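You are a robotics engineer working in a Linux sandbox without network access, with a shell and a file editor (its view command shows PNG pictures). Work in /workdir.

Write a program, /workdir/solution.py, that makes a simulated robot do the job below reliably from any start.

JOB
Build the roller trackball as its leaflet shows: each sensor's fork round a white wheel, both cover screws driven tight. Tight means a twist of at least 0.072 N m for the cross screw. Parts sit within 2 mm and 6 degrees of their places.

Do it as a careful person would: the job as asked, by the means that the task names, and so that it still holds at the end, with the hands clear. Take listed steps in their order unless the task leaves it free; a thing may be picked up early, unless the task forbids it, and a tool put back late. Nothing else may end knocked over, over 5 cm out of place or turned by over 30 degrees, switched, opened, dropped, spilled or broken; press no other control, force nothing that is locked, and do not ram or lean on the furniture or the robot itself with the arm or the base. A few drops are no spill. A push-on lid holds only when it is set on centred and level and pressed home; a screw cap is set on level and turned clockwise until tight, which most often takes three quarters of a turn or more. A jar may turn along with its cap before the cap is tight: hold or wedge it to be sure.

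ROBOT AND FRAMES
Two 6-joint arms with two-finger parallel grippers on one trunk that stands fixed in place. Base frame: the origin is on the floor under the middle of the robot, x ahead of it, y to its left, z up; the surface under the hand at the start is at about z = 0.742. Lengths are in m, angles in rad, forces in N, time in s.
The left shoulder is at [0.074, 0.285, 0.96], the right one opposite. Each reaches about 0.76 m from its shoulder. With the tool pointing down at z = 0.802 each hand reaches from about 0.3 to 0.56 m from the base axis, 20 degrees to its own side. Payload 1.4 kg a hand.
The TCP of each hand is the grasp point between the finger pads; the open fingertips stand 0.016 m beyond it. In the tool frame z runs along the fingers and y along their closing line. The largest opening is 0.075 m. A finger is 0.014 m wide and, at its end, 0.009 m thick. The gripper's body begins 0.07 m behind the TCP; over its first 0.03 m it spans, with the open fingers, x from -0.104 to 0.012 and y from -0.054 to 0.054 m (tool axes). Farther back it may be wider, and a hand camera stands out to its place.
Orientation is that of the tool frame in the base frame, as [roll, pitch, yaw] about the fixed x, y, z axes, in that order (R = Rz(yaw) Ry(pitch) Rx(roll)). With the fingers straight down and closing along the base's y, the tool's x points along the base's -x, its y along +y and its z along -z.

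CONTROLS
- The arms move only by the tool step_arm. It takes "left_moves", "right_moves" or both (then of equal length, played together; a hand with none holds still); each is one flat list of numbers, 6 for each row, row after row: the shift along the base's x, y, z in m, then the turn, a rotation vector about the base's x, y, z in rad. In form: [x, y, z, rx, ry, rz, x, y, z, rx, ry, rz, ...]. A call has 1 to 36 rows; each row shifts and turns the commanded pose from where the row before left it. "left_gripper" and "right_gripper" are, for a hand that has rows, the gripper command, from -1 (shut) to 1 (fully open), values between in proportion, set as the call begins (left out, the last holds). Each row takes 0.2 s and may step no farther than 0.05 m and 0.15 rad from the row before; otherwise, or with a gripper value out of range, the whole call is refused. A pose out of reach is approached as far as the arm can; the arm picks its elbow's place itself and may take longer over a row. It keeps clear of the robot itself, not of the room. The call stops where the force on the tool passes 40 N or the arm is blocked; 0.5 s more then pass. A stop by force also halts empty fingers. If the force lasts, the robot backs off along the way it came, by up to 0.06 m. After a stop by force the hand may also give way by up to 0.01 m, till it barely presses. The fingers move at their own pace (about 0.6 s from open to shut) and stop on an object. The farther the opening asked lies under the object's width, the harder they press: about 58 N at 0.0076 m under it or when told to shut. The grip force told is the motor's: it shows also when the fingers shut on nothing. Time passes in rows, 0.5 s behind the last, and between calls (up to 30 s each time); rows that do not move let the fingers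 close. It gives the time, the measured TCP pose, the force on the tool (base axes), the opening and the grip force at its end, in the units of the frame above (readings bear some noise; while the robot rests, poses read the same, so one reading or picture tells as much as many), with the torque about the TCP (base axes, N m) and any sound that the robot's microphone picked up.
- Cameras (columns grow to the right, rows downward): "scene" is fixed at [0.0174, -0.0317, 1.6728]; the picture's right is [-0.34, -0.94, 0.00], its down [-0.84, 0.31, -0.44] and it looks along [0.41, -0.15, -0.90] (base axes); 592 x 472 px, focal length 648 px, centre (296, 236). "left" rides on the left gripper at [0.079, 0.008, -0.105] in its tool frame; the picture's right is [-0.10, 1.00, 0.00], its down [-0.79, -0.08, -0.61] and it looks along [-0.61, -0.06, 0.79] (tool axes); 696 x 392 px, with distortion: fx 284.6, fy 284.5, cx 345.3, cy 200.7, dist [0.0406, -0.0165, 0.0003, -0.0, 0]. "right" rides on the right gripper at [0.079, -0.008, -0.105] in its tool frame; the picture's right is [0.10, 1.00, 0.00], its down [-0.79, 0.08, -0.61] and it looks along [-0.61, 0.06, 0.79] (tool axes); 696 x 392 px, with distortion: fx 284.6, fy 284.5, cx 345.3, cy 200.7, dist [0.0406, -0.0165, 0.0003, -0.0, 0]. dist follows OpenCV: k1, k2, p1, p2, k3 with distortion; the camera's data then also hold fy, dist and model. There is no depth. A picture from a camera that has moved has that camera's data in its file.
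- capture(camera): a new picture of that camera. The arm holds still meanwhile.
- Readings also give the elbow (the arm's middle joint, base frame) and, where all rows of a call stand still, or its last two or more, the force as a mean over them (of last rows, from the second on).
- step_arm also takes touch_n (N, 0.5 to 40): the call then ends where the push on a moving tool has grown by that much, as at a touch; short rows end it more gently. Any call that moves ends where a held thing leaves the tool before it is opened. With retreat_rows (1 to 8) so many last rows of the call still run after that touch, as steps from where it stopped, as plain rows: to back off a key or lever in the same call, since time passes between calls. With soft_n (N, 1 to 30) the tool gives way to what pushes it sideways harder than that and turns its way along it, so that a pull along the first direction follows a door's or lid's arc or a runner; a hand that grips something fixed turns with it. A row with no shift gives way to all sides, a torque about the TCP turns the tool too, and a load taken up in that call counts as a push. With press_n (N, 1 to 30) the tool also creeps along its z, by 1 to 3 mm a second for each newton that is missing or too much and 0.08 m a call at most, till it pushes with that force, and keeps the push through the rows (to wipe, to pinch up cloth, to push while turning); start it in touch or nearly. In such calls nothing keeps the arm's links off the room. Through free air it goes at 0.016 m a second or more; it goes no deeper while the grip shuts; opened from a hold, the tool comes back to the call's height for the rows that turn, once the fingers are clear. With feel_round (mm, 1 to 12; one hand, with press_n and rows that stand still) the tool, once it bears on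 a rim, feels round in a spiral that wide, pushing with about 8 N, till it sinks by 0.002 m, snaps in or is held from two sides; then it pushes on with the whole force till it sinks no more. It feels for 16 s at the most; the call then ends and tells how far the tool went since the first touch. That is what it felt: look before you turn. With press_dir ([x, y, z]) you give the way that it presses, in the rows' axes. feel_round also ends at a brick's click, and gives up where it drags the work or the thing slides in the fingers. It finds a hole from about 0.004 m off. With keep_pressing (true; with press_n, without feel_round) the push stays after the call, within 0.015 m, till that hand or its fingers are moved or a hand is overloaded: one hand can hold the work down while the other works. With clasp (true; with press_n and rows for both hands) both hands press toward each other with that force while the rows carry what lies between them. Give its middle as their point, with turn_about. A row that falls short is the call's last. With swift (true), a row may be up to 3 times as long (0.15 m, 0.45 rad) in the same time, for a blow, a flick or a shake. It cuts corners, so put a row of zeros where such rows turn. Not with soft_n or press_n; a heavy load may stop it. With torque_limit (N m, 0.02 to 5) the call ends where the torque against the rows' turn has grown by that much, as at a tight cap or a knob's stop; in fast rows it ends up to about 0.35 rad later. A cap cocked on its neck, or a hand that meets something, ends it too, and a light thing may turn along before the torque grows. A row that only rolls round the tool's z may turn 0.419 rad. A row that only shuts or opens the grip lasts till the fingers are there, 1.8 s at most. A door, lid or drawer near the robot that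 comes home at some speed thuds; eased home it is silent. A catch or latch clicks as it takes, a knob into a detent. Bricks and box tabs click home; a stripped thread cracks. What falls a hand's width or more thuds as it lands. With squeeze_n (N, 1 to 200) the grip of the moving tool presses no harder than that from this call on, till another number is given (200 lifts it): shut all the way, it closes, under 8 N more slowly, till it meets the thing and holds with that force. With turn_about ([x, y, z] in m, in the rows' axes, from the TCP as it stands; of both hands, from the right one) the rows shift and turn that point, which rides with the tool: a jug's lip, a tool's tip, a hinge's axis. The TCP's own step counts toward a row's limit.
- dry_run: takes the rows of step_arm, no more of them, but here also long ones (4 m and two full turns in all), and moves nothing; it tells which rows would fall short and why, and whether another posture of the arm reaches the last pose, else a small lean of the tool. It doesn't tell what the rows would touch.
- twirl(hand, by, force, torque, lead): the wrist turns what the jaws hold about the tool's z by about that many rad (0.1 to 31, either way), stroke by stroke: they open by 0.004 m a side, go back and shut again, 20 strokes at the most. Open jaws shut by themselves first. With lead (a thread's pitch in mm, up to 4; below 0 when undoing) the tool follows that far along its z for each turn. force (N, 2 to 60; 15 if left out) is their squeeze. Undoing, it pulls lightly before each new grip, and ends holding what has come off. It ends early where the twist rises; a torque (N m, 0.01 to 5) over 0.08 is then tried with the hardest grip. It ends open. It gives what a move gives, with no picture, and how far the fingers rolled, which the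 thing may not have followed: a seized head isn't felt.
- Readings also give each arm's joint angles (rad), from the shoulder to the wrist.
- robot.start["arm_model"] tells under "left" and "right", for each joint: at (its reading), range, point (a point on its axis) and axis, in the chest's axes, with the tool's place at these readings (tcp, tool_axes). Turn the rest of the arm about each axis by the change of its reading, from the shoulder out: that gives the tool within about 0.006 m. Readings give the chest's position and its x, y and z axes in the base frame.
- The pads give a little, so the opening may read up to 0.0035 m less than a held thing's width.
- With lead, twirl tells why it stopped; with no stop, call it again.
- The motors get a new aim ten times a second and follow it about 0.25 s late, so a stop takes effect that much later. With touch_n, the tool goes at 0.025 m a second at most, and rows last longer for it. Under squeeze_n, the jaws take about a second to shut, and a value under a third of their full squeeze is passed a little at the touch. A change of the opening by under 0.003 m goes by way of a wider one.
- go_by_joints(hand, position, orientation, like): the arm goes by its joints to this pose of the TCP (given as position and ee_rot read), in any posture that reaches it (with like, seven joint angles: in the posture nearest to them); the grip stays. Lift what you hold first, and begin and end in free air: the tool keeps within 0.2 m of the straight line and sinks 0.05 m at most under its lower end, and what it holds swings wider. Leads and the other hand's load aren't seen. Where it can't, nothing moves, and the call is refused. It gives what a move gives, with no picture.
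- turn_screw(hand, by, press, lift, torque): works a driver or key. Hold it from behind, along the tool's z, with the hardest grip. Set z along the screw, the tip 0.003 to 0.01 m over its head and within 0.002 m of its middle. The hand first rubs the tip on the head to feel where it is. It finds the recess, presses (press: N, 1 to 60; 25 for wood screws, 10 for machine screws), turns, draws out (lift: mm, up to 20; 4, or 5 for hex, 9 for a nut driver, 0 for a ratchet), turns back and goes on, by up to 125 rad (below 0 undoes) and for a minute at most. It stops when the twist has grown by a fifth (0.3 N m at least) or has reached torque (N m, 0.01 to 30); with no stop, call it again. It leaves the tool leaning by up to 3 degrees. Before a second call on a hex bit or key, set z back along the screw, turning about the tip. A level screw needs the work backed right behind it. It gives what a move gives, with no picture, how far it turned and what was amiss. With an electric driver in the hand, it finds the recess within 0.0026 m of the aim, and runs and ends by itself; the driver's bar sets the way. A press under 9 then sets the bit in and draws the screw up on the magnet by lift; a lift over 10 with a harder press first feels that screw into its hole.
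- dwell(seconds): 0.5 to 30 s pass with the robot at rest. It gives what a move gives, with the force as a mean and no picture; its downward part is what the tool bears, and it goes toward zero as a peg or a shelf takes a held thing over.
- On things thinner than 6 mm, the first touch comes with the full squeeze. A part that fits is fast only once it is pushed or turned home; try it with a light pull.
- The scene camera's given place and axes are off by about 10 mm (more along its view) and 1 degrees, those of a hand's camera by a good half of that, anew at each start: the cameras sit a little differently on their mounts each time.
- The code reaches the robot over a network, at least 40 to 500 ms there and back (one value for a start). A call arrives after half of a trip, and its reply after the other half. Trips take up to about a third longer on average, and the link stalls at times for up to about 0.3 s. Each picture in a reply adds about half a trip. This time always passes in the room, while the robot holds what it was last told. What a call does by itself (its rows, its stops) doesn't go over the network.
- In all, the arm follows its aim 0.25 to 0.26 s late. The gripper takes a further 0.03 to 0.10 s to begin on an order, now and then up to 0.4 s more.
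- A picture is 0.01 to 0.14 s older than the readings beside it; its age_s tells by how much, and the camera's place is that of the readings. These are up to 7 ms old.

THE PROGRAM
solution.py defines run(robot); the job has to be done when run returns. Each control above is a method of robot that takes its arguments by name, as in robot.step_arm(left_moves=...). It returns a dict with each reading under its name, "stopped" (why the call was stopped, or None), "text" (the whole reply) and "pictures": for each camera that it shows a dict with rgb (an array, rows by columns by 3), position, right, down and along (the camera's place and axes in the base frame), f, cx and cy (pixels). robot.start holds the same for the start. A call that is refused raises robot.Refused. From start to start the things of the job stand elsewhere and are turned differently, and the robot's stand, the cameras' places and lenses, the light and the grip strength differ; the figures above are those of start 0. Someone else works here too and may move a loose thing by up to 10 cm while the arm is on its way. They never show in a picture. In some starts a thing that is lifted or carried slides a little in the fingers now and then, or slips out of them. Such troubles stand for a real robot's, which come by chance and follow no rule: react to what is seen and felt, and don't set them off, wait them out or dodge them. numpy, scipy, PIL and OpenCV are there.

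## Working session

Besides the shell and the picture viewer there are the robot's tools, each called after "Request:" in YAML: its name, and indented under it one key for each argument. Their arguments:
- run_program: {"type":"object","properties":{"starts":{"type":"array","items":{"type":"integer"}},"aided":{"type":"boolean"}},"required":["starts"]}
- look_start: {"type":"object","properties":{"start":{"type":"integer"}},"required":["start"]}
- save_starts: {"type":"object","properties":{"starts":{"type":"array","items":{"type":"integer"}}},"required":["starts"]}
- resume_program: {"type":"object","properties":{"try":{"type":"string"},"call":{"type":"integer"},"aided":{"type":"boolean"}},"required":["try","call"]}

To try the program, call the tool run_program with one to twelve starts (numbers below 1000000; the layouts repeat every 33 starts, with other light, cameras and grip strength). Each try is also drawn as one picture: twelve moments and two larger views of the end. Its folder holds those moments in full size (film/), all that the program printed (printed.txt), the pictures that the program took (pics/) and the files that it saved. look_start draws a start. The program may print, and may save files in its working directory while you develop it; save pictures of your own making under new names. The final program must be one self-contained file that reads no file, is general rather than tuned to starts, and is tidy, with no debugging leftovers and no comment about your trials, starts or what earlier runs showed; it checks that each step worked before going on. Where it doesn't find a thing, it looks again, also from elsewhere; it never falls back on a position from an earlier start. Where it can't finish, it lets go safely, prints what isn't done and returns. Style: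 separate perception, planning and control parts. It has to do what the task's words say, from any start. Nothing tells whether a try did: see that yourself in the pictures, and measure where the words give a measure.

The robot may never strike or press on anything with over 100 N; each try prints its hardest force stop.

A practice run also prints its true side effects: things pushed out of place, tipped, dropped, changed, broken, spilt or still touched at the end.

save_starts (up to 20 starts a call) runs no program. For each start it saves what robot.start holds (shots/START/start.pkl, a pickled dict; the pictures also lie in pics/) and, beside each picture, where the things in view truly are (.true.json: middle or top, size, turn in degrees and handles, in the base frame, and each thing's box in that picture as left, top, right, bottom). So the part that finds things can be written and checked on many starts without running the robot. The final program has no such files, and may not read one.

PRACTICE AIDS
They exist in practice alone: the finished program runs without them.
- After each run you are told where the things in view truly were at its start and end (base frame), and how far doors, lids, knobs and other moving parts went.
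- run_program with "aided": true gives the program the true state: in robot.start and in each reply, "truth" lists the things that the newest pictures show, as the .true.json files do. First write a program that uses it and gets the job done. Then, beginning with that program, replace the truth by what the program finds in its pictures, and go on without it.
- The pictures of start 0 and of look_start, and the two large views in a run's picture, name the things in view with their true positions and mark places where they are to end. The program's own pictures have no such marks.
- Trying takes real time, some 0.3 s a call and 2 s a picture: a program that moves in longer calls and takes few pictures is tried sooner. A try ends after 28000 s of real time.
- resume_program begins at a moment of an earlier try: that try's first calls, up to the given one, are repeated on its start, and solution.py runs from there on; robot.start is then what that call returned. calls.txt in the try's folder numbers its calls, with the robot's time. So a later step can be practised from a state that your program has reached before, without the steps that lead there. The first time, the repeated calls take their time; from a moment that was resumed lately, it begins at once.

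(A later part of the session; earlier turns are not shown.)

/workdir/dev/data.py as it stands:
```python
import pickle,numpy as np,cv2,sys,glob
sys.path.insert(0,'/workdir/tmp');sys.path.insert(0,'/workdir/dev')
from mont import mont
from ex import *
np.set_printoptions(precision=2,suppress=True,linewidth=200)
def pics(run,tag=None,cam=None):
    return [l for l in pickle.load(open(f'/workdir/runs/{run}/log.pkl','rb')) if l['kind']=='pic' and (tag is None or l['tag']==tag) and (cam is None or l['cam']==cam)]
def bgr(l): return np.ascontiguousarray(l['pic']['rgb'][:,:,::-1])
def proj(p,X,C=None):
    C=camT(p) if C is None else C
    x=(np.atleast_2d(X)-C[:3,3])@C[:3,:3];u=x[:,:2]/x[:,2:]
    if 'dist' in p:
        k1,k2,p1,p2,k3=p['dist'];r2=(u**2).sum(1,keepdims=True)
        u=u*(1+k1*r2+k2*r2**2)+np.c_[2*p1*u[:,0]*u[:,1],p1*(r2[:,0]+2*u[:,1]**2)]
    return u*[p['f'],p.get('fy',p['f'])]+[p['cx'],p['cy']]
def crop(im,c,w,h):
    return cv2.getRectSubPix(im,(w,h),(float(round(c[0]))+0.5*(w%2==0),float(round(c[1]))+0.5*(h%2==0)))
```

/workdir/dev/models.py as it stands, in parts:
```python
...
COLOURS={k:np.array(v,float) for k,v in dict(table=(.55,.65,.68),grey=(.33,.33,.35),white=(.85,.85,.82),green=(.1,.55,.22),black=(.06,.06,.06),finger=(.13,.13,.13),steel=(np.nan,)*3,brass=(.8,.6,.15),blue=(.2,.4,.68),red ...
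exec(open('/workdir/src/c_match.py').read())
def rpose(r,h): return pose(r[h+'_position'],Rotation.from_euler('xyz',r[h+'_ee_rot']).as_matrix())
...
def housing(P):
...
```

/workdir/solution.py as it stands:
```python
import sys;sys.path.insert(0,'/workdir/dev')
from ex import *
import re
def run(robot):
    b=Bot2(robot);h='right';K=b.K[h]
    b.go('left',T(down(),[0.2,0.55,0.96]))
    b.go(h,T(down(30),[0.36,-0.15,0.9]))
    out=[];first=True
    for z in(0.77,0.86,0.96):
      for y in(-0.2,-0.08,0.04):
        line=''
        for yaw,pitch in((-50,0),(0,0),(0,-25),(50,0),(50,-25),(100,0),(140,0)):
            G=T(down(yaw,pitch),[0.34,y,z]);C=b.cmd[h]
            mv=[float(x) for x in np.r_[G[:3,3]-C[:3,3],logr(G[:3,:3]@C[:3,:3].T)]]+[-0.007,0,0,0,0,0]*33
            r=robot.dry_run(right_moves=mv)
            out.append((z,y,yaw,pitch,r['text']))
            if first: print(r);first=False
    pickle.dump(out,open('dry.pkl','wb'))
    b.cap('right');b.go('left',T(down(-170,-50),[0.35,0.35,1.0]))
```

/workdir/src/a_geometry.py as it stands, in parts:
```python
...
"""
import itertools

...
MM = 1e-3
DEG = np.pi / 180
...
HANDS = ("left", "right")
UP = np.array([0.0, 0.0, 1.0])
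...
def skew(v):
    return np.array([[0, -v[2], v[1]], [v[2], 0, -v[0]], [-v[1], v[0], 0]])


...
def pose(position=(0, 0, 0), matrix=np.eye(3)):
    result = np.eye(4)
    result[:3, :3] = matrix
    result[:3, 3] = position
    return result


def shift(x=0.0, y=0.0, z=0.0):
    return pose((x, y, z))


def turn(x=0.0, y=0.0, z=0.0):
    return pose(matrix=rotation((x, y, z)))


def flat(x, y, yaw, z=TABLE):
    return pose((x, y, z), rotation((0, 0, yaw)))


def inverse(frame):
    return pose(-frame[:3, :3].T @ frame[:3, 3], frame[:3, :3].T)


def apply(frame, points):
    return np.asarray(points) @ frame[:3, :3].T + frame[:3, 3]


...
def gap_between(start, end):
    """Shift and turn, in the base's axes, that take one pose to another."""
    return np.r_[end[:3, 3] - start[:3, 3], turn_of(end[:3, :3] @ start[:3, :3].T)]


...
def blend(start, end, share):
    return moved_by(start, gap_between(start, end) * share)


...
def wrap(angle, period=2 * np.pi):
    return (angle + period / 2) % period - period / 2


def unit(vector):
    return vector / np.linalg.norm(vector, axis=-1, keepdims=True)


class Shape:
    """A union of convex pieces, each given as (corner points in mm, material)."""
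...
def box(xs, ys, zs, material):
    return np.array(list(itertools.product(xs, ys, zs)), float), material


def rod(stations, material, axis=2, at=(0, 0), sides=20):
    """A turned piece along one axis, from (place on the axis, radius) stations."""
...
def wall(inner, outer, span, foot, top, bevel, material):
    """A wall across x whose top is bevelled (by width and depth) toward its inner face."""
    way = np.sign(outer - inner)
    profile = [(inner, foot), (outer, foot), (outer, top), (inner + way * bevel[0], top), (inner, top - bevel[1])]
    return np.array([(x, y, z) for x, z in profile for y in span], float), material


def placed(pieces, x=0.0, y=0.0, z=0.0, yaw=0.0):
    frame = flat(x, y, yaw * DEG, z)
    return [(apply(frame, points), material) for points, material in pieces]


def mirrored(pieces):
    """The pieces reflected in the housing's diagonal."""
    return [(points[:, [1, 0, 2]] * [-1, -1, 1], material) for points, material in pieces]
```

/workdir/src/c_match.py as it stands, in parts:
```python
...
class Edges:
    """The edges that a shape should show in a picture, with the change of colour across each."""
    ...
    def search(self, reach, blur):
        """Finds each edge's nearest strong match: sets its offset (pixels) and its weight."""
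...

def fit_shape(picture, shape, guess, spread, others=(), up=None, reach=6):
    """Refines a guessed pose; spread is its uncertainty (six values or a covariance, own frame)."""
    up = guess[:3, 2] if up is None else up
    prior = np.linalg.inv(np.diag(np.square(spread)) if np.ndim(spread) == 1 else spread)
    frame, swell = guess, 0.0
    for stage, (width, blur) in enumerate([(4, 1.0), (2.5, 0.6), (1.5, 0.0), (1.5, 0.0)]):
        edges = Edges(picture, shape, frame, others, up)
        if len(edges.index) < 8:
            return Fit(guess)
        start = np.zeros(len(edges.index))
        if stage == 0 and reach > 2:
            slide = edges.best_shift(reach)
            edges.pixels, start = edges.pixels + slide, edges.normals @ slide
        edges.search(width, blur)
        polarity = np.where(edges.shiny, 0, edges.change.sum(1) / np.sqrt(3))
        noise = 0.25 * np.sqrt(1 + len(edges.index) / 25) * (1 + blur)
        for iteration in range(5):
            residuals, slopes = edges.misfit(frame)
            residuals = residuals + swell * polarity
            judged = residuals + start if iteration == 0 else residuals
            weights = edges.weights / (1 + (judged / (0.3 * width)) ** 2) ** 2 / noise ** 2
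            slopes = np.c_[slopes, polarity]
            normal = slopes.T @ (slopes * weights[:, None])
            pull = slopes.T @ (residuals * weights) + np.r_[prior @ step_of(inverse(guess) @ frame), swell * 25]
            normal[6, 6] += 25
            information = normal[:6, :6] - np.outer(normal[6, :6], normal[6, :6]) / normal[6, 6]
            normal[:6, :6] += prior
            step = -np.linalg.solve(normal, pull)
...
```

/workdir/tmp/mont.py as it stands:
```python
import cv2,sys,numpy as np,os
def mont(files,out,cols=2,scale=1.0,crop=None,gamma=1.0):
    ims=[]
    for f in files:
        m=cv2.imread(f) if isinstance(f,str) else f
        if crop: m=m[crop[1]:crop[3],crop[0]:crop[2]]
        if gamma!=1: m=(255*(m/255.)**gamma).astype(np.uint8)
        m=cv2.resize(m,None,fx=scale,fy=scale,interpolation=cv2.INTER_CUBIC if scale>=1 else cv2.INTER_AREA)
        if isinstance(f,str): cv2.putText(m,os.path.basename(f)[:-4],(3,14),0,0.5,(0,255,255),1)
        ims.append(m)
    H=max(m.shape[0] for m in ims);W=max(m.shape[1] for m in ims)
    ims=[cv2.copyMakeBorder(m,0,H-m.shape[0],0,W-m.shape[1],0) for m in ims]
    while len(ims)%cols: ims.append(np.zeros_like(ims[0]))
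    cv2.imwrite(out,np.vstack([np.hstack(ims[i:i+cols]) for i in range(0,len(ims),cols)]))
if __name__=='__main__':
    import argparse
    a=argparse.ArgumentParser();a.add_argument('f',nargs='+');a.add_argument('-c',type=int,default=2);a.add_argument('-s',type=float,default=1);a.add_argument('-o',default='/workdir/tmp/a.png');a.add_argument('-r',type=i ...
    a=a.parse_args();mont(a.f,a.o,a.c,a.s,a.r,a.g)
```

View /workdir/tmp/a.png

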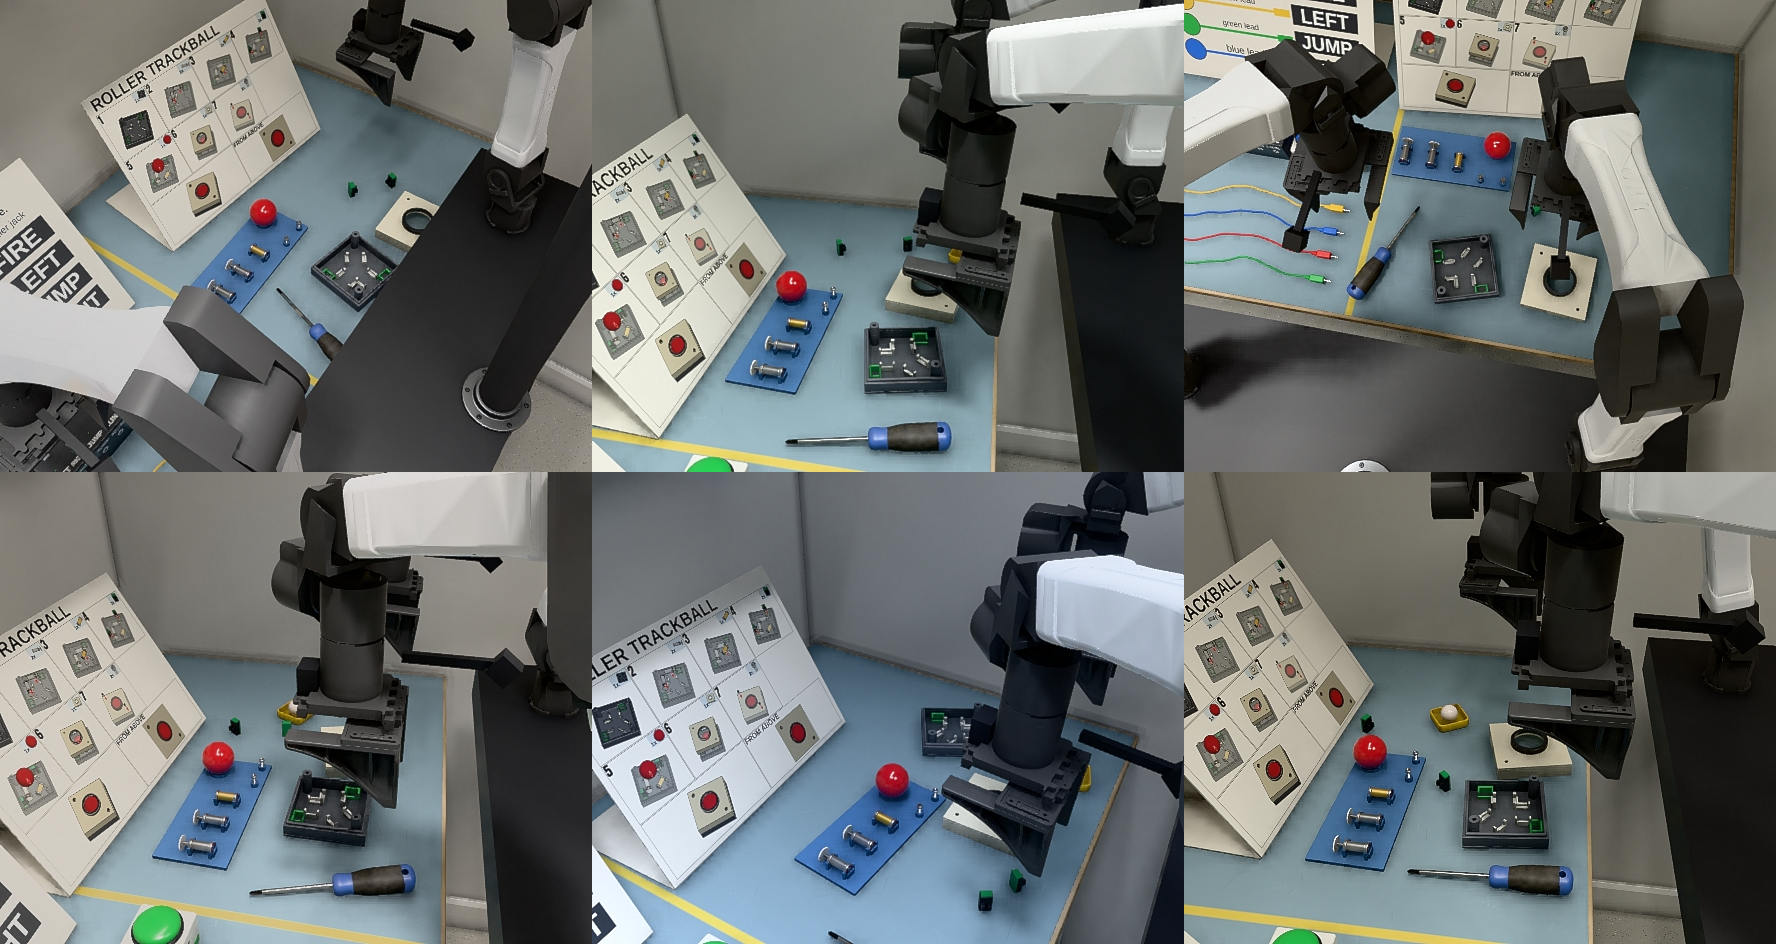

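```bash
cd /workdir && python3 - <<'E'
import pickle,numpy as np,sys,cv2
sys.path.insert(0,'tmp');from mont import mont
ims=[]
for s,h in((0,'right'),(3,'right'),(7,'right'),(9,'left'),(14,'right'),(19,'left')):
    st=pickle.load(open(f'shots/{s}/start.pkl','rb'))
    ims.append(st['pictures'][h]['rgb'][:,:,::-1].copy());print(s,h,st[h+'_position'])
mont(ims,'tmp/a.png',2)
E
cat shots/0/pics/000_right.true.json | python3 -c "
import json,sys
for t in json.load(sys.stdin)['things']: print(t)" | cut -c1-330 | head -20
```

```text
0 right [0.3525, -0.2926, 0.9633]
3 right [0.2978, -0.1498, 0.986]
7 right [0.3479, -0.1896, 0.963]
9 left [0.2713, 0.0284, 0.9651]
14 right [0.3511, -0.2611, 0.9634]
19 left [0.2729, 0.4449, 0.9614]
{'name': 'trackball housing', 'centre': [0.252, -0.121, 0.762], 'size': [0.112, 0.112, 0.041], 'yaw': -170.0, 'tilt': 0, 'foot_top_z': [0.742, 0.783], 'box': [469, -3, 622, 74]}
{'name': 'encoder roller', 'centre': [0.455, 0.003, 0.76], 'size': [0.021, 0.021, 0.044], 'yaw': -85.0, 'tilt': 90, 'foot_top_z': [0.749, 0.771], 'box': [543, 186, 575, 220]}
{'name': 'encoder roller', 'centre': [0.46, -0.048, 0.76], 'size': [0.021, 0.021, 0.044], 'yaw': -85.0, 'tilt': 90, 'foot_top_z': [0.749, 0.771], 'box': [505, 184, 533, 219]}
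{'name': 'brass idler roller', 'centre': [0.459, -0.099, 0.76], 'size': [0.015, 0.015, 0.032], 'yaw': -85.0, 'tilt': 90, 'foot_top_z': [0.752, 0.768], 'box': [473, 183, 492, 209]}
{'name': 'optical fork sensor', 'centre': [0.405, -0.294, 0.756], 'size': [0.016, 0.016, 0.028], 'yaw': -95.0, 'tilt': 0, 'foot_top_z': [0.742, 0.77], 'box': [331, 130, 346, 151]}
{'name': 'optical fork sensor', 'centre': [0.455, -0.341, 0.756], 'size': [0.016, 0.016, 0.028], 'yaw': 134.0, 'tilt': 0, 'foot_top_z': [0.742, 0.77], 'box': [286, 157, 305, 179]}
{'name': 'red ball', 'centre': [0.501, -0.164, 0.775], 'size': [0.051, 0.051, 0.051], 'yaw': 95.0, 'tilt': 0, 'foot_top_z': [0.75, 0.801], 'box': [430, 204, 447, 227]}
{'name': 'trackball cover', 'centre': [0.275, -0.279, 0.757], 'size': [0.112, 0.112, 0.031], 'yaw': -102.0, 'tilt': 0, 'foot_top_z': [0.742, 0.773], 'box': [296, -2, 442, 90]}
{'name': 'cross screw', 'centre': [0.435, -0.148, 0.758], 'size': [0.009, 0.009, 0.02], 'yaw': 95.0, 'tilt': 0, 'foot_top_z': [0.748, 0.768], 'box': [448, 172, 457, 182]}
{'name': 'cross screw', 'centre': [0.439, -0.19, 0.758], 'size': [0.009, 0.009, 0.02], 'yaw': 95.0, 'tilt': 0, 'foot_top_z': [0.748, 0.768], 'box': [415, 171, 423, 181]}
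{'name': 'blue screwdriver', 'centre': [0.285, -0.005, 0.757], 'size': [0.204, 0.034, 0.031], 'yaw': -8.0, 'tilt': 0, 'foot_top_z': [0.742, 0.773], 'handles': [[0.229, 0.002, 0.757]], 'box': [566, -3, 709, 148]}
{'name': 'white trackball', 'centre': [0.348, -0.402, 0.76], 'size': [0.028, 0.028, 0.028], 'yaw': 75.0, 'tilt': 0, 'foot_top_z': [0.746, 0.774], 'box': [225, 59, 255, 89]}
{'name': 'blue plug', 'centre': [0.298, 0.131, 0.748], 'size': [0.012, 0.012, 0.05], 'yaw': -90.0, 'tilt': 90, 'foot_top_z': [0.742, 0.754]}
{'name': 'red plug', 'centre': [0.253, 0.131, 0.748], 'size': [0.012, 0.012, 0.05], 'yaw': -90.0, 'tilt': 90, 'foot_top_z': [0.742, 0.754]}
{'name': 'yellow parts tray', 'centre': [0.348, -0.402, 0.75], 'size': [0.054, 0.054, 0.016], 'yaw': 75.0, 'tilt': 0, 'foot_top_z': [0.742, 0.758], 'box': [211, 35, 274, 106]}
{'name': 'yellow plug', 'centre': [0.343, 0.131, 0.748], 'size': [0.012, 0.012, 0.05], 'yaw': -90.0, 'tilt': 90, 'foot_top_z': [0.742, 0.754], 'box': [693, 122, 709, 135]}
```

View /workdir/tmp/a.png

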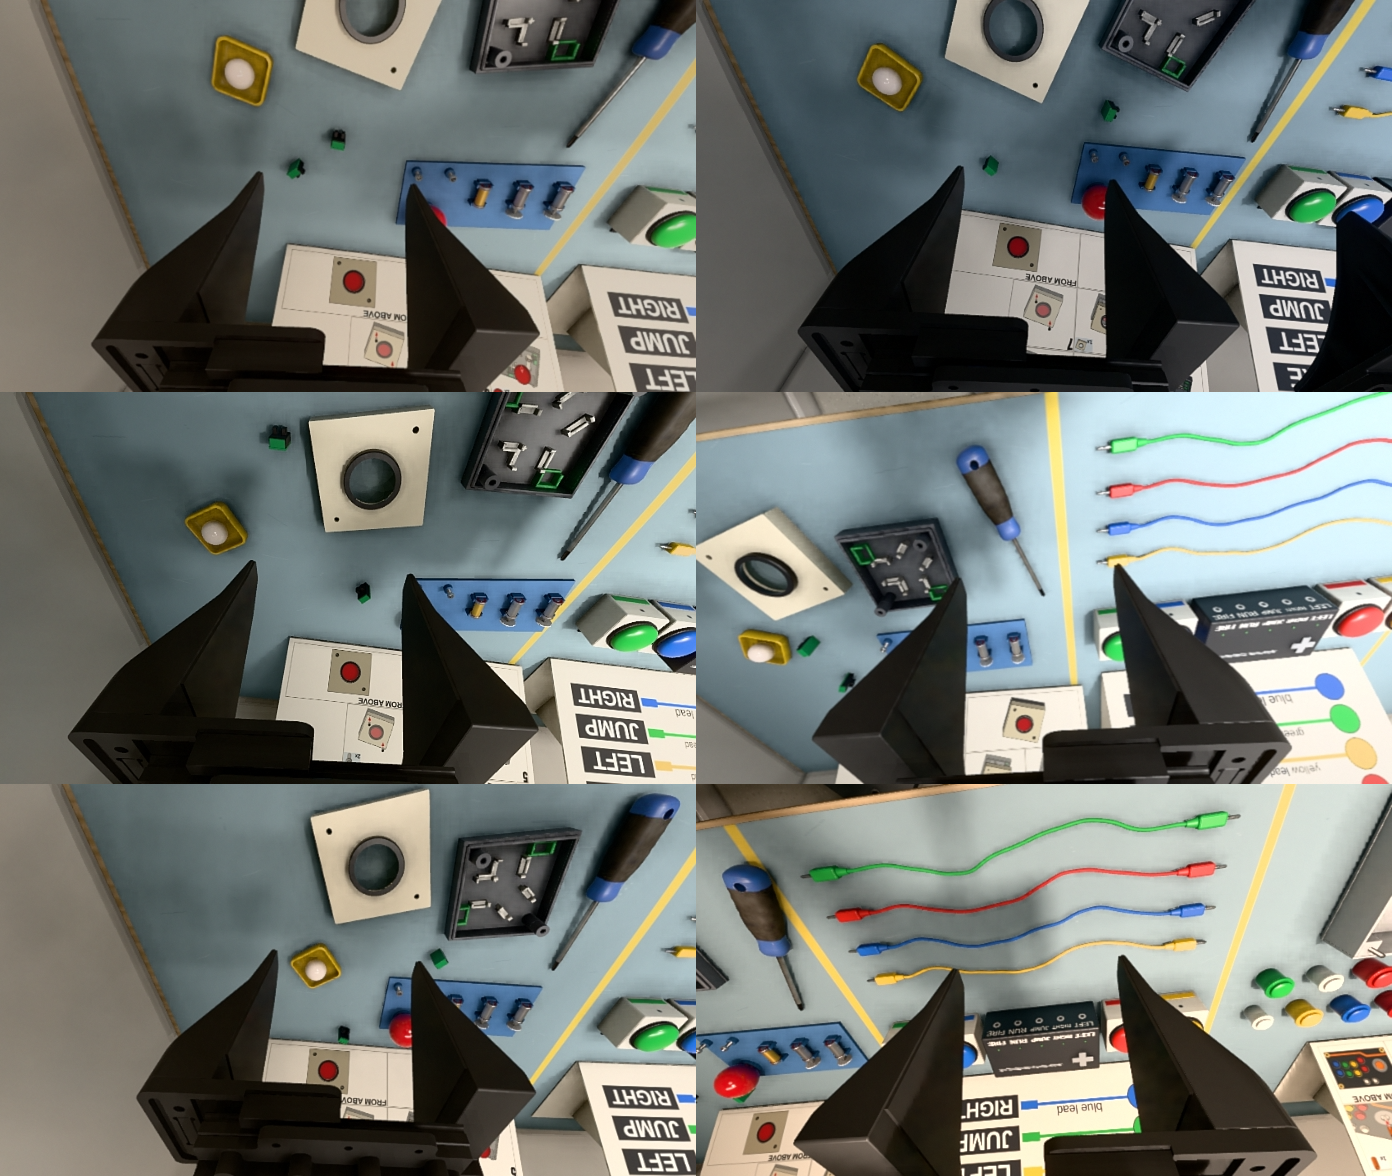

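```bash
cd /workdir && cat > src/b_shapes.py <<'E'
COLOURS = {name: np.array(rgb, float) for name, rgb in dict(
    table=(.55, .65, .68), grey=(.33, .33, .35), white=(.85, .85, .82), green=(.1, .55, .22),
    black=(.06, .06, .06), finger=(.13, .13, .13), steel=(.62, .6, .56), seal=(.5, .08, .1),
    brass=(.8, .6, .15), blue=(.2, .4, .68), red=(.8, .08, .1), cream=(.92, .88, .78),
    ring=(.18, .18, .18), hollow=(.3, .36, .38), rubber=(.16, .14, .12), handle=(.15, .28, .62),
    chrome=(np.nan, np.nan, np.nan)).items()}


def cradle(floor, drop, material):
    """The pair of bearing seats that carries a roller along x."""
    side = [wall(7.95, 10.48, (-16.4, -12.0), floor, 18.95 - drop, (1.05, 1.3), material)]
    seat = [box((12.0, 16.4), (-7.95, 7.95), (floor, 10.3 - drop), material),
            wall(16.57, 18.9, (-7.04, 7.04), floor, 14.6 - drop, (0.8, 1.2), material)]
    seat += placed(side, yaw=90) + [(points * [1, -1, 1], material) for points, _ in placed(side, yaw=90)]
    return seat + placed(seat, yaw=180)


def housing_pieces():
    pieces = [box((-55, 55), (-55, 55), (0, 6.1), "grey")]
    socket = []
    for yaw, inner, half in ((0, 8.42, 7.9), (90, 5.38, 10.94), (180, 8.42, 7.9), (270, 5.38, 10.94)):
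        pieces += placed([box((50.3, 56), (-56, 56), (0, 21.7), "grey"),
                          box((50.3, 53), (-53, 53), (21.7, 25.4), "grey")], yaw=yaw)
        top = 11.06 if yaw == 270 else 17.0
        socket += placed([wall(inner, inner + 2.52, (-half, half), 6.1, top, (0.9, 0.9), "green")], yaw=yaw)
    for at in SCREW_HOLES:
        pieces += [rod([(6.1, 7), (41, 7)], "grey", at=at), rod([(40, 3.1), (41.02, 3.1)], "black", at=at, sides=12)]
    half = placed(cradle(6.1, 0, "white"), 0, 24) + placed(socket, 27, 41)
    return pieces + half + mirrored(half) + placed(cradle(6.1, 0, "white"), 16.97, -16.97, yaw=45)


def rest_pieces():
    pieces = [box((-112, 112), (-52, 52), (0, 5), "blue")]
    for x in REST_CRADLES:
        pieces += placed(cradle(5, 1.05, "blue"), x, -11.75, yaw=90)
    return pieces + [rod([(5, 6), (12, 6)], "blue", at=at) for at in REST_POSTS]


def roller_pieces(drum):
    pieces = [rod([(-12.15, 5.8), (12.15, 5.8)], drum, 0)]
    for way in (1, -1):
        pieces += [rod([(way * 12.15, 7.1), (way * 16.1, 7.1)], "steel", 0),
                   rod([(way * 12.12, 6.6), (way * 16.13, 6.6)], "seal", 0),
                   rod([(way * 14.0, 3.5), (way * 16.16, 3.5)], "steel", 0, sides=12)]
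    return pieces


def cover_pieces():
    holes = [rod([(22, 2.9), (23.12, 2.9)], "black", at=at, sides=12) for at in SCREW_HOLES]
    return holes + [box((-56, 56), (-56, 56), (0, 23.1), "cream"), rod([(23.1, 28.9), (31.2, 28.9)], "ring", sides=32),
                    rod([(23.1, 22.5), (31.22, 22.5)], "hollow", sides=32)]


def ball_pieces():
    return [rod([(25.2 * np.sin(a), 25.2 * np.cos(a)) for a in np.linspace(-1.45, 1.45, 15)], "red", sides=28)]


def finger_pieces(opening):
    """Both fingers in the tool's frame, at an opening in mm."""
    tip = [(3.44, 0.05, 15.05), (-6.09, 0.05, 14.87), (5.38, 2.35, 16.05), (-6.09, 2.35, 13.87),
           (-18.61, -0.05, -0.12), (-16.61, 3.35, -0.12)]
    knee = [(4.54, 2, -9.39), (4.24, 7.5, -9.39), (-27.1, 0.56, -9.39), (-19.1, 7.5, -9.39)]
    root = [(5, 3, -50), (-64.28, 3.23, -50), (5.7, 23.2, -50.3), (-52.3, 20, -50.3), (4, 26, -60),
            (-52.3, 23, -60), (4, 6, -58), (-64.28, 6, -58)]
    return [((np.array(points) + [0, opening / 2, 0]) * [1, way, 1], "finger")
            for way in (1, -1) for points in (tip + knee, knee + root)]


@functools.lru_cache(maxsize=None)
def jaws(opening):
    """The fingers and the palm, at an opening in mm."""
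    return Shape(finger_pieces(opening) + [box((-104, 12), (-54, 54), (-100, -60), "finger")], 2)


SCREW_HOLES = ((41.05, -41.05), (-41.05, 41.05))
REST_CRADLES = (-92.55, -41.24, 9.88)
REST_POSTS = ((56.3, -39.85), (98.3, -39.85))
COVER_FOOT = 21.7
BALL_HEIGHT = 37.7

HOUSING = Shape(housing_pieces())
REST = Shape(rest_pieces())
COVER = Shape(cover_pieces())
BALL = Shape(ball_pieces(), 3)
CLOSED = Shape([box((-56, 56), (-56, 56), (0, COVER_FOOT), "grey")] + placed(cover_pieces(), z=COVER_FOOT)
               + placed(ball_pieces(), z=BALL_HEIGHT))
IDLER = Shape(roller_pieces("brass"), 1)
ENCODER = Shape(roller_pieces("steel") + [rod([(16.1, 2.2), (26, 2.2)], "steel", 0, sides=12),
                                          rod([(26, 10.15), (28, 10.15)], "white", 0, sides=24)], 1)
SENSOR = Shape([box((-8, 8), (-4.8, 2.75), (0, 27.1), "black"), box((-8, 8), (2.75, 4.8), (0, 27.7), "green"),
                box((-7, 7), (-4.8, 2.75), (27.1, 27.9), "green"), box((2.4, 6.2), (-11.2, -4.8), (8, 16.5), "black"),
                box((-6.2, -2.4), (-11.2, -4.8), (8, 16.5), "black")], 1)
SCREW = Shape([rod([(-4, 4.5), (-0.8, 4.5), (0, 3.9)], "chrome", sides=14),
               rod([(-20, 2.5), (-4, 2.5)], "chrome", sides=10)], 1)
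DRIVER = Shape([rod([(102, 0.8), (97.9, 3.05), (86.2, 3.05)], "rubber", 0, sides=10),
                rod([(86.2, 3.05), (-0.7, 3.05)], "chrome", 0, sides=10),
                rod([(-0.7, 7.2), (-1.9, 11.2), (-6.9, 13.35), (-19.3, 11.9)], "handle", 0),
                rod([(-19.3, 11.9), (-24.7, 12.7)], "handle", 0),
                rod([(-24.7, 12.7), (-42, 15.9), (-56, 16.2), (-85.6, 16.3)], "rubber", 0),
                rod([(-85.6, 16.3), (-95, 15.9), (-100.2, 11), (-101.5, 8.6)], "handle", 0)], 2)


def spot(x, y, z, yaw=0.0):
    """A level pose from millimetres and degrees."""
    return flat(x * MM, y * MM, yaw * DEG, z * MM)


# Where the parts wait on the blue rest, and where they belong in the housing.
ROLLER_RESTS = [spot(x, -11.75, 17.2, 90) for x in REST_CRADLES]
SCREW_RESTS = [spot(x, y, 25.5) for x, y in REST_POSTS]
BALL_REST = spot(78.3, 24.2, 32.6)
ENCODER_SEATS = [spot(0, 24, 17.8), spot(-24, 0, 17.8, -90)]
IDLER_SEAT = spot(16.97, -16.97, 17.8, 45)
SENSOR_SEATS = [spot(27, 41, 6.1), spot(-41, -27, 6.1, 90)]
BALL_SEAT = spot(0, 0, BALL_HEIGHT)
COVER_SEAT = spot(0, 0, COVER_FOOT)


E
sed -i 's/^import itertools/import functools\nimport itertools/' src/a_geometry.py
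cat > src/f_chain.py <<'E'
# ======================================================================================
# Planning
# ======================================================================================

def turns_about(axis, angles):
    k = skew(axis)
    return np.eye(3) + np.sin(angles)[..., None, None] * k + (1 - np.cos(angles))[..., None, None] * (k @ k)


def dot(a, b):
    return (a * b).sum(-1)


def angle_about(axis, a, b):
    return np.arctan2(dot(axis, np.cross(a, b)), dot(a, b))


class Chain:
    """An arm's kinematics: a base yaw, three parallel pitch joints, a wrist yaw and a roll."""

    JOINTS = [0, 1, 3, 4, 5, 6]

    def __init__(self, model, chest):
        self.zero = np.array(model["at"])[self.JOINTS]
        self.limits = np.array(model["range"])[self.JOINTS]
        self.points = np.array(model["point"])[self.JOINTS] + chest
        self.axes = unit(np.array(model["axis"])[self.JOINTS])
        self.tool = pose(np.array(model["tcp"]) + chest, Rotation.from_matrix(np.array(model["tool_axes"]).T).as_matrix())
        self.base = self.points[0] * [1, 1, 0]
        wrist = self.points[5] + self.axes[5] * dot(self.points[4] - self.points[5], self.axes[5])
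        self.wrist = apply(inverse(self.tool), wrist)
        self.shoulder = np.array([np.linalg.norm((self.points[1] - self.base)[:2]), self.points[1, 2]])
        self.links = np.linalg.norm(np.diff(self.points[1:4], axis=0), axis=1)
        side, across = self.plane(self.tool, wrist)[1:]
        self.knuckle = np.array([across, np.cross(across, side)]) @ (self.points[3] - wrist)
        self.signs = np.sign(dot(self.axes, np.array([UP, side, side, side, across, self.tool[:3, 2]])))
        self.origin = self.angles(self.tool)

    def plane(self, tool, wrist):
        """The arm's plane (outward and sideways) and the wrist yaw's axis."""
        outward = unit((wrist - self.base) * [1, 1, 0])
        side = np.cross(UP, outward)
        return outward, side, unit(np.cross(tool[..., :3, 2], side))

    def angles(self, tool):
        wrist = tool[..., :3, :3] @ self.wrist + tool[..., :3, 3]
        outward, side, across = self.plane(tool, wrist)
        knuckle = wrist + self.knuckle[0] * across + self.knuckle[1] * np.cross(across, side)
        reach = dot(knuckle - self.base, outward) - self.shoulder[0] + 1j * (knuckle[..., 2] - self.shoulder[1])
        upper, fore = self.links
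        cosine = (np.abs(reach) ** 2 - upper ** 2 - fore ** 2) / (2 * upper * fore)
        elbow = np.arccos(np.where(np.abs(cosine) < 0.975, cosine, np.nan))
        lift = -np.angle(reach * np.conj(upper + fore * np.exp(-1j * elbow)))
        return np.stack([np.arctan2(outward[..., 1], outward[..., 0]), lift, elbow,
                         angle_about(side, outward, across) - lift - elbow,
                         angle_about(across, side, tool[..., :3, 2]),
                         angle_about(tool[..., :3, 2], across, -tool[..., :3, 0])], -1)

    def solve(self, tool):
        """Joint angles for one pose or many; NaN where the pose is out of reach."""
        with np.errstate(invalid="ignore"):
            joints = self.zero + self.signs * (self.angles(tool) - self.origin)
        middle = self.limits.mean(1)
        return middle + wrap(joints - middle)

    def forward(self, joints):
        """The tool's pose, and each joint's point and axis, for one set of angles or many."""
        matrix, offset = np.eye(3), np.zeros(np.shape(joints)[:-1] + (3,))
        points, axes = [], []
        for index, (point, axis) in enumerate(zip(self.points, self.axes)):
            points.append(matrix @ point + offset)
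            matrix = matrix @ turns_about(axis, (joints - self.zero)[..., index])
            offset = points[-1] - matrix @ point
            axes.append(matrix @ axis)
        tool = np.zeros(offset.shape[:-1] + (4, 4)) + np.eye(4)
        tool[..., :3, :3], tool[..., :3, 3] = matrix @ self.tool[:3, :3], matrix @ self.tool[:3, 3] + offset
        return tool, np.stack(points, -2), np.stack(axes, -2)

    def tool_at(self, joints):
        return self.forward(joints)[0]

    def jacobian(self, joints):
        tool, points, axes = self.forward(joints)
        return np.vstack([np.cross(axes, tool[:3, 3] - points).T, axes.T])

    def exact(self, tool, joints):
        """Polishes joint angles that are nearly right for a pose."""
        for _ in range(4):
            joints = joints + np.linalg.solve(self.jacobian(joints), gap_between(self.tool_at(joints), tool))
        return joints

    def leeway(self, joints):
        """How far the nearest joint is from its limit; negative where out of reach."""
        return np.nan_to_num(np.minimum(joints - self.limits[:, 0], self.limits[:, 1] - joints).min(-1), nan=-1.0)


E
cat > dev/lib.py <<'E'
import sys,glob,pickle,json,os
sys.path.insert(0,'/workdir/tmp')
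from mont import mont
for _f in sorted(glob.glob('/workdir/src/[a-y]_*.py')): exec(compile(open(_f).read(),_f,'exec'))
np.set_printoptions(precision=2,suppress=True,linewidth=200)
def shot(s): return pickle.load(open(f'/workdir/shots/{s}/start.pkl','rb'))
def truths(s):
    T={}
    for c in ('scene','left','right'):
        for t in json.load(open(f'/workdir/shots/{s}/pics/000_{c}.true.json'))['things']: T[(t['name'],tuple(t['centre']))]=t
    return list(T.values())
def rpose(r,h): return pose(r[h+'_position'],Rotation.from_euler('xyz',r[h+'_ee_rot']).as_matrix())
def draw(pic,items,scale=3,roi=None,gamma=0.7,show=None):
    im=(255*np.clip(pic.rgb[:,:,::-1],0,1)**gamma).astype(np.uint8)
    E=[Edges(pic,s,f,[(a,b) for a,b,*_ in items if b is not f],u[0] if u else f[:3,2]) for s,f,*u in items[:show]]
    if roi is None:
        px=E[0].pixels;roi=[*np.maximum(px.min(0)-8,0).astype(int),*(px.max(0)+8).astype(int)]
    im=cv2.resize(im[roi[1]:roi[3],roi[0]:roi[2]],None,fx=scale,fy=scale,interpolation=cv2.INTER_CUBIC)
    for e in E:
        if len(e.index)==0: continue
        e.search(1.5,0)
        for p,w,o in zip(e.pixels,e.weights,e.offsets):
            c=(0,0,255) if w>0.4 and abs(o)<0.8 else (255,0,255)
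            cv2.circle(im,tuple(np.rint(((p-roi[:2]+0.5)*scale-0.5)*16).astype(int)),(8 if scale<2 else 16) if scale<5 else 24,c,-1,cv2.LINE_AA,4)
    return im
E
cat > tmp/t1.py <<'E'
import sys;sys.path.insert(0,'/workdir/dev')
import time;t=time.time()
from lib import *
print(time.time()-t)
rng=np.random.default_rng(0)
for s in(0,7):
  st=shot(s)
  for h in HANDS:
    C=Chain(st['arm_model'][h],np.array([0,0,.96]))
    q=np.array([0,.6,1.5,.7,1.57,0])+rng.uniform(-1,1,(2000,6))*[1,.7,.7,.8,.9,1.9]
    T=C.tool_at(q);q2=C.solve(T);e=np.abs(q2-q).max(1)
    print(h,C.signs,C.wrist*1000,C.knuckle*1000,C.links,np.isnan(e).mean(),np.nanpercentile(e,[50,90,97,99.5])*1000,st['chest position'],np.abs(C.exact(T[0],q2[0])-q[0]).max())
E
OMP_NUM_THREADS=1 python3 tmp/t1.py
```

```text
1.5199205875396729
left [-1.  1.  1.  1.  1. -1.] [ -44.01   -0.04 -166.24] [-0.08 74.01] [0.26 0.25] 0.0 [0.06 0.1  0.13 0.18] [-0.0, -0.0, 0.9601] 8.881784197001252e-16
right [ 1.  1.  1.  1. -1.  1.] [ -44.06   -0.03 -166.23] [-0.02 74.  ] [0.26 0.25] 0.0 [0.02 0.05 0.06 0.09] [-0.0, -0.0, 0.9601] 1.5543122344752192e-15
left [-1.  1.  1.  1.  1. -1.] [ -44.     -0.02 -166.3 ] [ 0.04 73.98] [0.26 0.25] 0.0 [0.03 0.06 0.07 0.08] [0.0001, 0.0002, 0.9599] 1.5543122344752192e-15
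right [ 1.  1.  1.  1. -1.  1.] [ -43.93   -0.01 -166.32] [ 0.07 73.96] [0.26 0.25] 0.0 [0.05 0.09 0.11 0.14] [0.0001, 0.0002, 0.9599] 3.3306690738754696e-16
```

```bash
cd /workdir && python3 - <<'E'
s=open('src/f_chain.py').read()
a=s.index('    def exact(');b=s.index('    def leeway')
s=s[:a]+s[b:]
s=s[s.index('def turns_about'):]
open('src/b2_chain.py','w').write(s)
import os;os.remove('src/f_chain.py');os.rename('src/b2_chain.py','src/c_chain.py');os.rename('src/c_match.py','src/d_match.py')
m=open('src/d_match.py').read()
m=m.replace('def fit_shape(picture, shape, guess, spread, others=(), up=None, reach=6):','def fit_shape(picture, shape, guess, spread, others=(), up=None, reach=6, start=None):')
m=m.replace('    frame, swell = guess, 0.0\n','    frame, swell = guess if start is None else start, 0.0\n')
m=m.replace('        start = np.zeros(len(edges.index))','        slid = np.zeros(len(edges.index))').replace('edges.pixels, start = edges.pixels + slide','edges.pixels, slid = edges.pixels + slide').replace('residuals + start if','residuals + slid if')
open('src/d_match.py','w').write(m.rstrip()+'\n\n\n')
t=open('dev/models.py').read().replace('src/c_match.py','src/d_match.py');open('dev/models.py','w').write(t)
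E
cat > tmp/x_motion.py <<'E'
import sys;sys.path.insert(0,'/workdir/dev')
from lib import *
FRICTION=np.array([7,24,13,13,14,13])*1e-3
def tool_down(x,y,z,yaw=0,pitch=0): return flat(x,y,yaw*DEG,z)@turn(y=-pitch*DEG)@turn(y=np.pi)
class A:
    def __init__(s,robot,h,log):
        s.robot,s.h,s.log=robot,h,log;s.C=Chain(robot.start['arm_model'][h],np.array([0,0,.96]))
        s.cmd=rpose(robot.start,h);s.q=s.C.solve(s.cmd);s.lag=np.array([FRICTION,-FRICTION]);s.r=robot.start
    def send(s,Q,**kw):
        rows=[]
        for G in s.C.tool_at(np.array(Q)):
            g=gap_between(s.cmd,G);n=int(max(np.linalg.norm(g[:3])/.049,np.linalg.norm(g[3:])/.147))+1
            rows+=[g/n]*n;s.cmd=G
        for i in range(0,len(rows),36): s.r=s.robot.step_arm(**{s.h+'_moves':np.concatenate(rows[i:i+36]).tolist()},**kw)
        s.q=s.C.solve(rpose(s.r,s.h))
    def drive(s,path,hold=0,relax=False,tag='',learn=.6,**kw):
        at=s.q.copy();lead=s.C.solve(s.cmd)-s.q;Q=[];way=np.zeros(6);q0=s.q.copy();age=np.zeros(6)
        for q in path:
            mv=np.abs(q-at)>4e-4;way=np.where(mv,np.sign(q-at),way);at=np.where(mv,q,at);age=np.where(mv,0,age+1)
            lead=np.where(way>0,s.lag[0],np.where(way<0,s.lag[1],s.lag.mean(0)));Q.append(at+lead)
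        Q+=[Q[-1]]*hold;edge=Q[-1]
        if relax: Q.append(at+s.lag.mean(0))
        s.send(Q,**kw)
        s.log.append(dict(kind='move',h=s.h,tag=tag,q0=q0,want=path[-1],q=s.q,edge=edge,way=way,lag=s.lag.copy(),t=s.r['time'],last=path[-1]-path[max(-3,-len(path))],stopped=s.r['stopped']))
        for k,w in enumerate((1,-1)):
            ok=(way==w)&(np.abs(s.q-q0)>2e-3);s.lag[k]+=np.where(ok,learn*(edge-s.q-s.lag[k]),0)
    def ease(s,n): return (1-np.cos(np.pi*np.arange(1,n+1)/n))/2
    def swing(s,G,**kw):
        q=s.C.solve(G);n=int(max(np.linalg.norm(G[:3,3]-s.cmd[:3,3])/.028,np.abs(q-s.q).max()/.085))+3
        s.drive([s.q+(q-s.q)*u for u in s.ease(n)],**kw)
    def line(s,G,pace=.006,**kw):
        a=s.C.tool_at(s.q);n=int(np.linalg.norm(G[:3,3]-a[:3,3])/pace)+2
        s.drive([s.C.solve(blend(a,G,u)) for u in s.ease(n)],**kw)
    def cap(s,tag):
        r=s.robot.capture(camera=s.h);s.log.append(dict(kind='pic',h=s.h,tag=tag,pic=r['pictures'][s.h],q=s.q,width=s.r[s.h+'_width'],truth=r.get('truth')))
def run(robot):
    log=[dict(kind='start',start=robot.start)];L=A(robot,'left',log);R=A(robot,'right',log)
    L.swing(tool_down(.25,.42,.98))
    for G in (tool_down(.27,-.33,.99,-10,-12),tool_down(.27,-.10,.99,10,-12),tool_down(.42,-.12,.96,10,0),tool_down(.43,-.33,.96,-10,0)):
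        R.swing(G);R.cap('survey')
    R.swing(tool_down(.25,-.42,.98))
    for G in (tool_down(.27,.12,.99,-10,-12),tool_down(.42,.14,.96,-10,0)):
        L.swing(G);L.cap('survey')
    L.swing(tool_down(.25,.42,.98))
    rng=np.random.default_rng(int(robot.start['right_position'][0]*1e4))
    G0=tool_down(.33,-.12,.87,rng.uniform(-40,90),10);R.swing(G0)
    for hold,relax in((0,False),(2,False),(2,True),(4,True)):
        for k in range(2):
            G=shift(*rng.uniform(-.01,.01,2),0)@G0
            R.line(G,pace=.012,hold=hold,relax=relax,tag=f'up{hold}{relax}')
            G=shift(z=-.025)@G;R.line(G,hold=hold,relax=relax,tag=f'down{hold}{relax}')
            for i in range(2):
                G=shift(*rng.normal(0,.001,3))@G;R.line(G,hold=hold,relax=relax,tag=f'fix{hold}{relax}')
            G=shift(z=-.012)@G;R.line(G,pace=.003,hold=hold,relax=relax,tag=f'in{hold}{relax}')
            q0=R.q;r=robot.dwell(seconds=2);R.q=R.C.solve(rpose(r,'right'));log.append(dict(kind='move',tag=f'dwell{hold}{relax}',want=q0,q=R.q))
    pickle.dump(log,open('log.pkl','wb'))
E
cp tmp/x_motion.py solution.py
```

```text
(no output)
```

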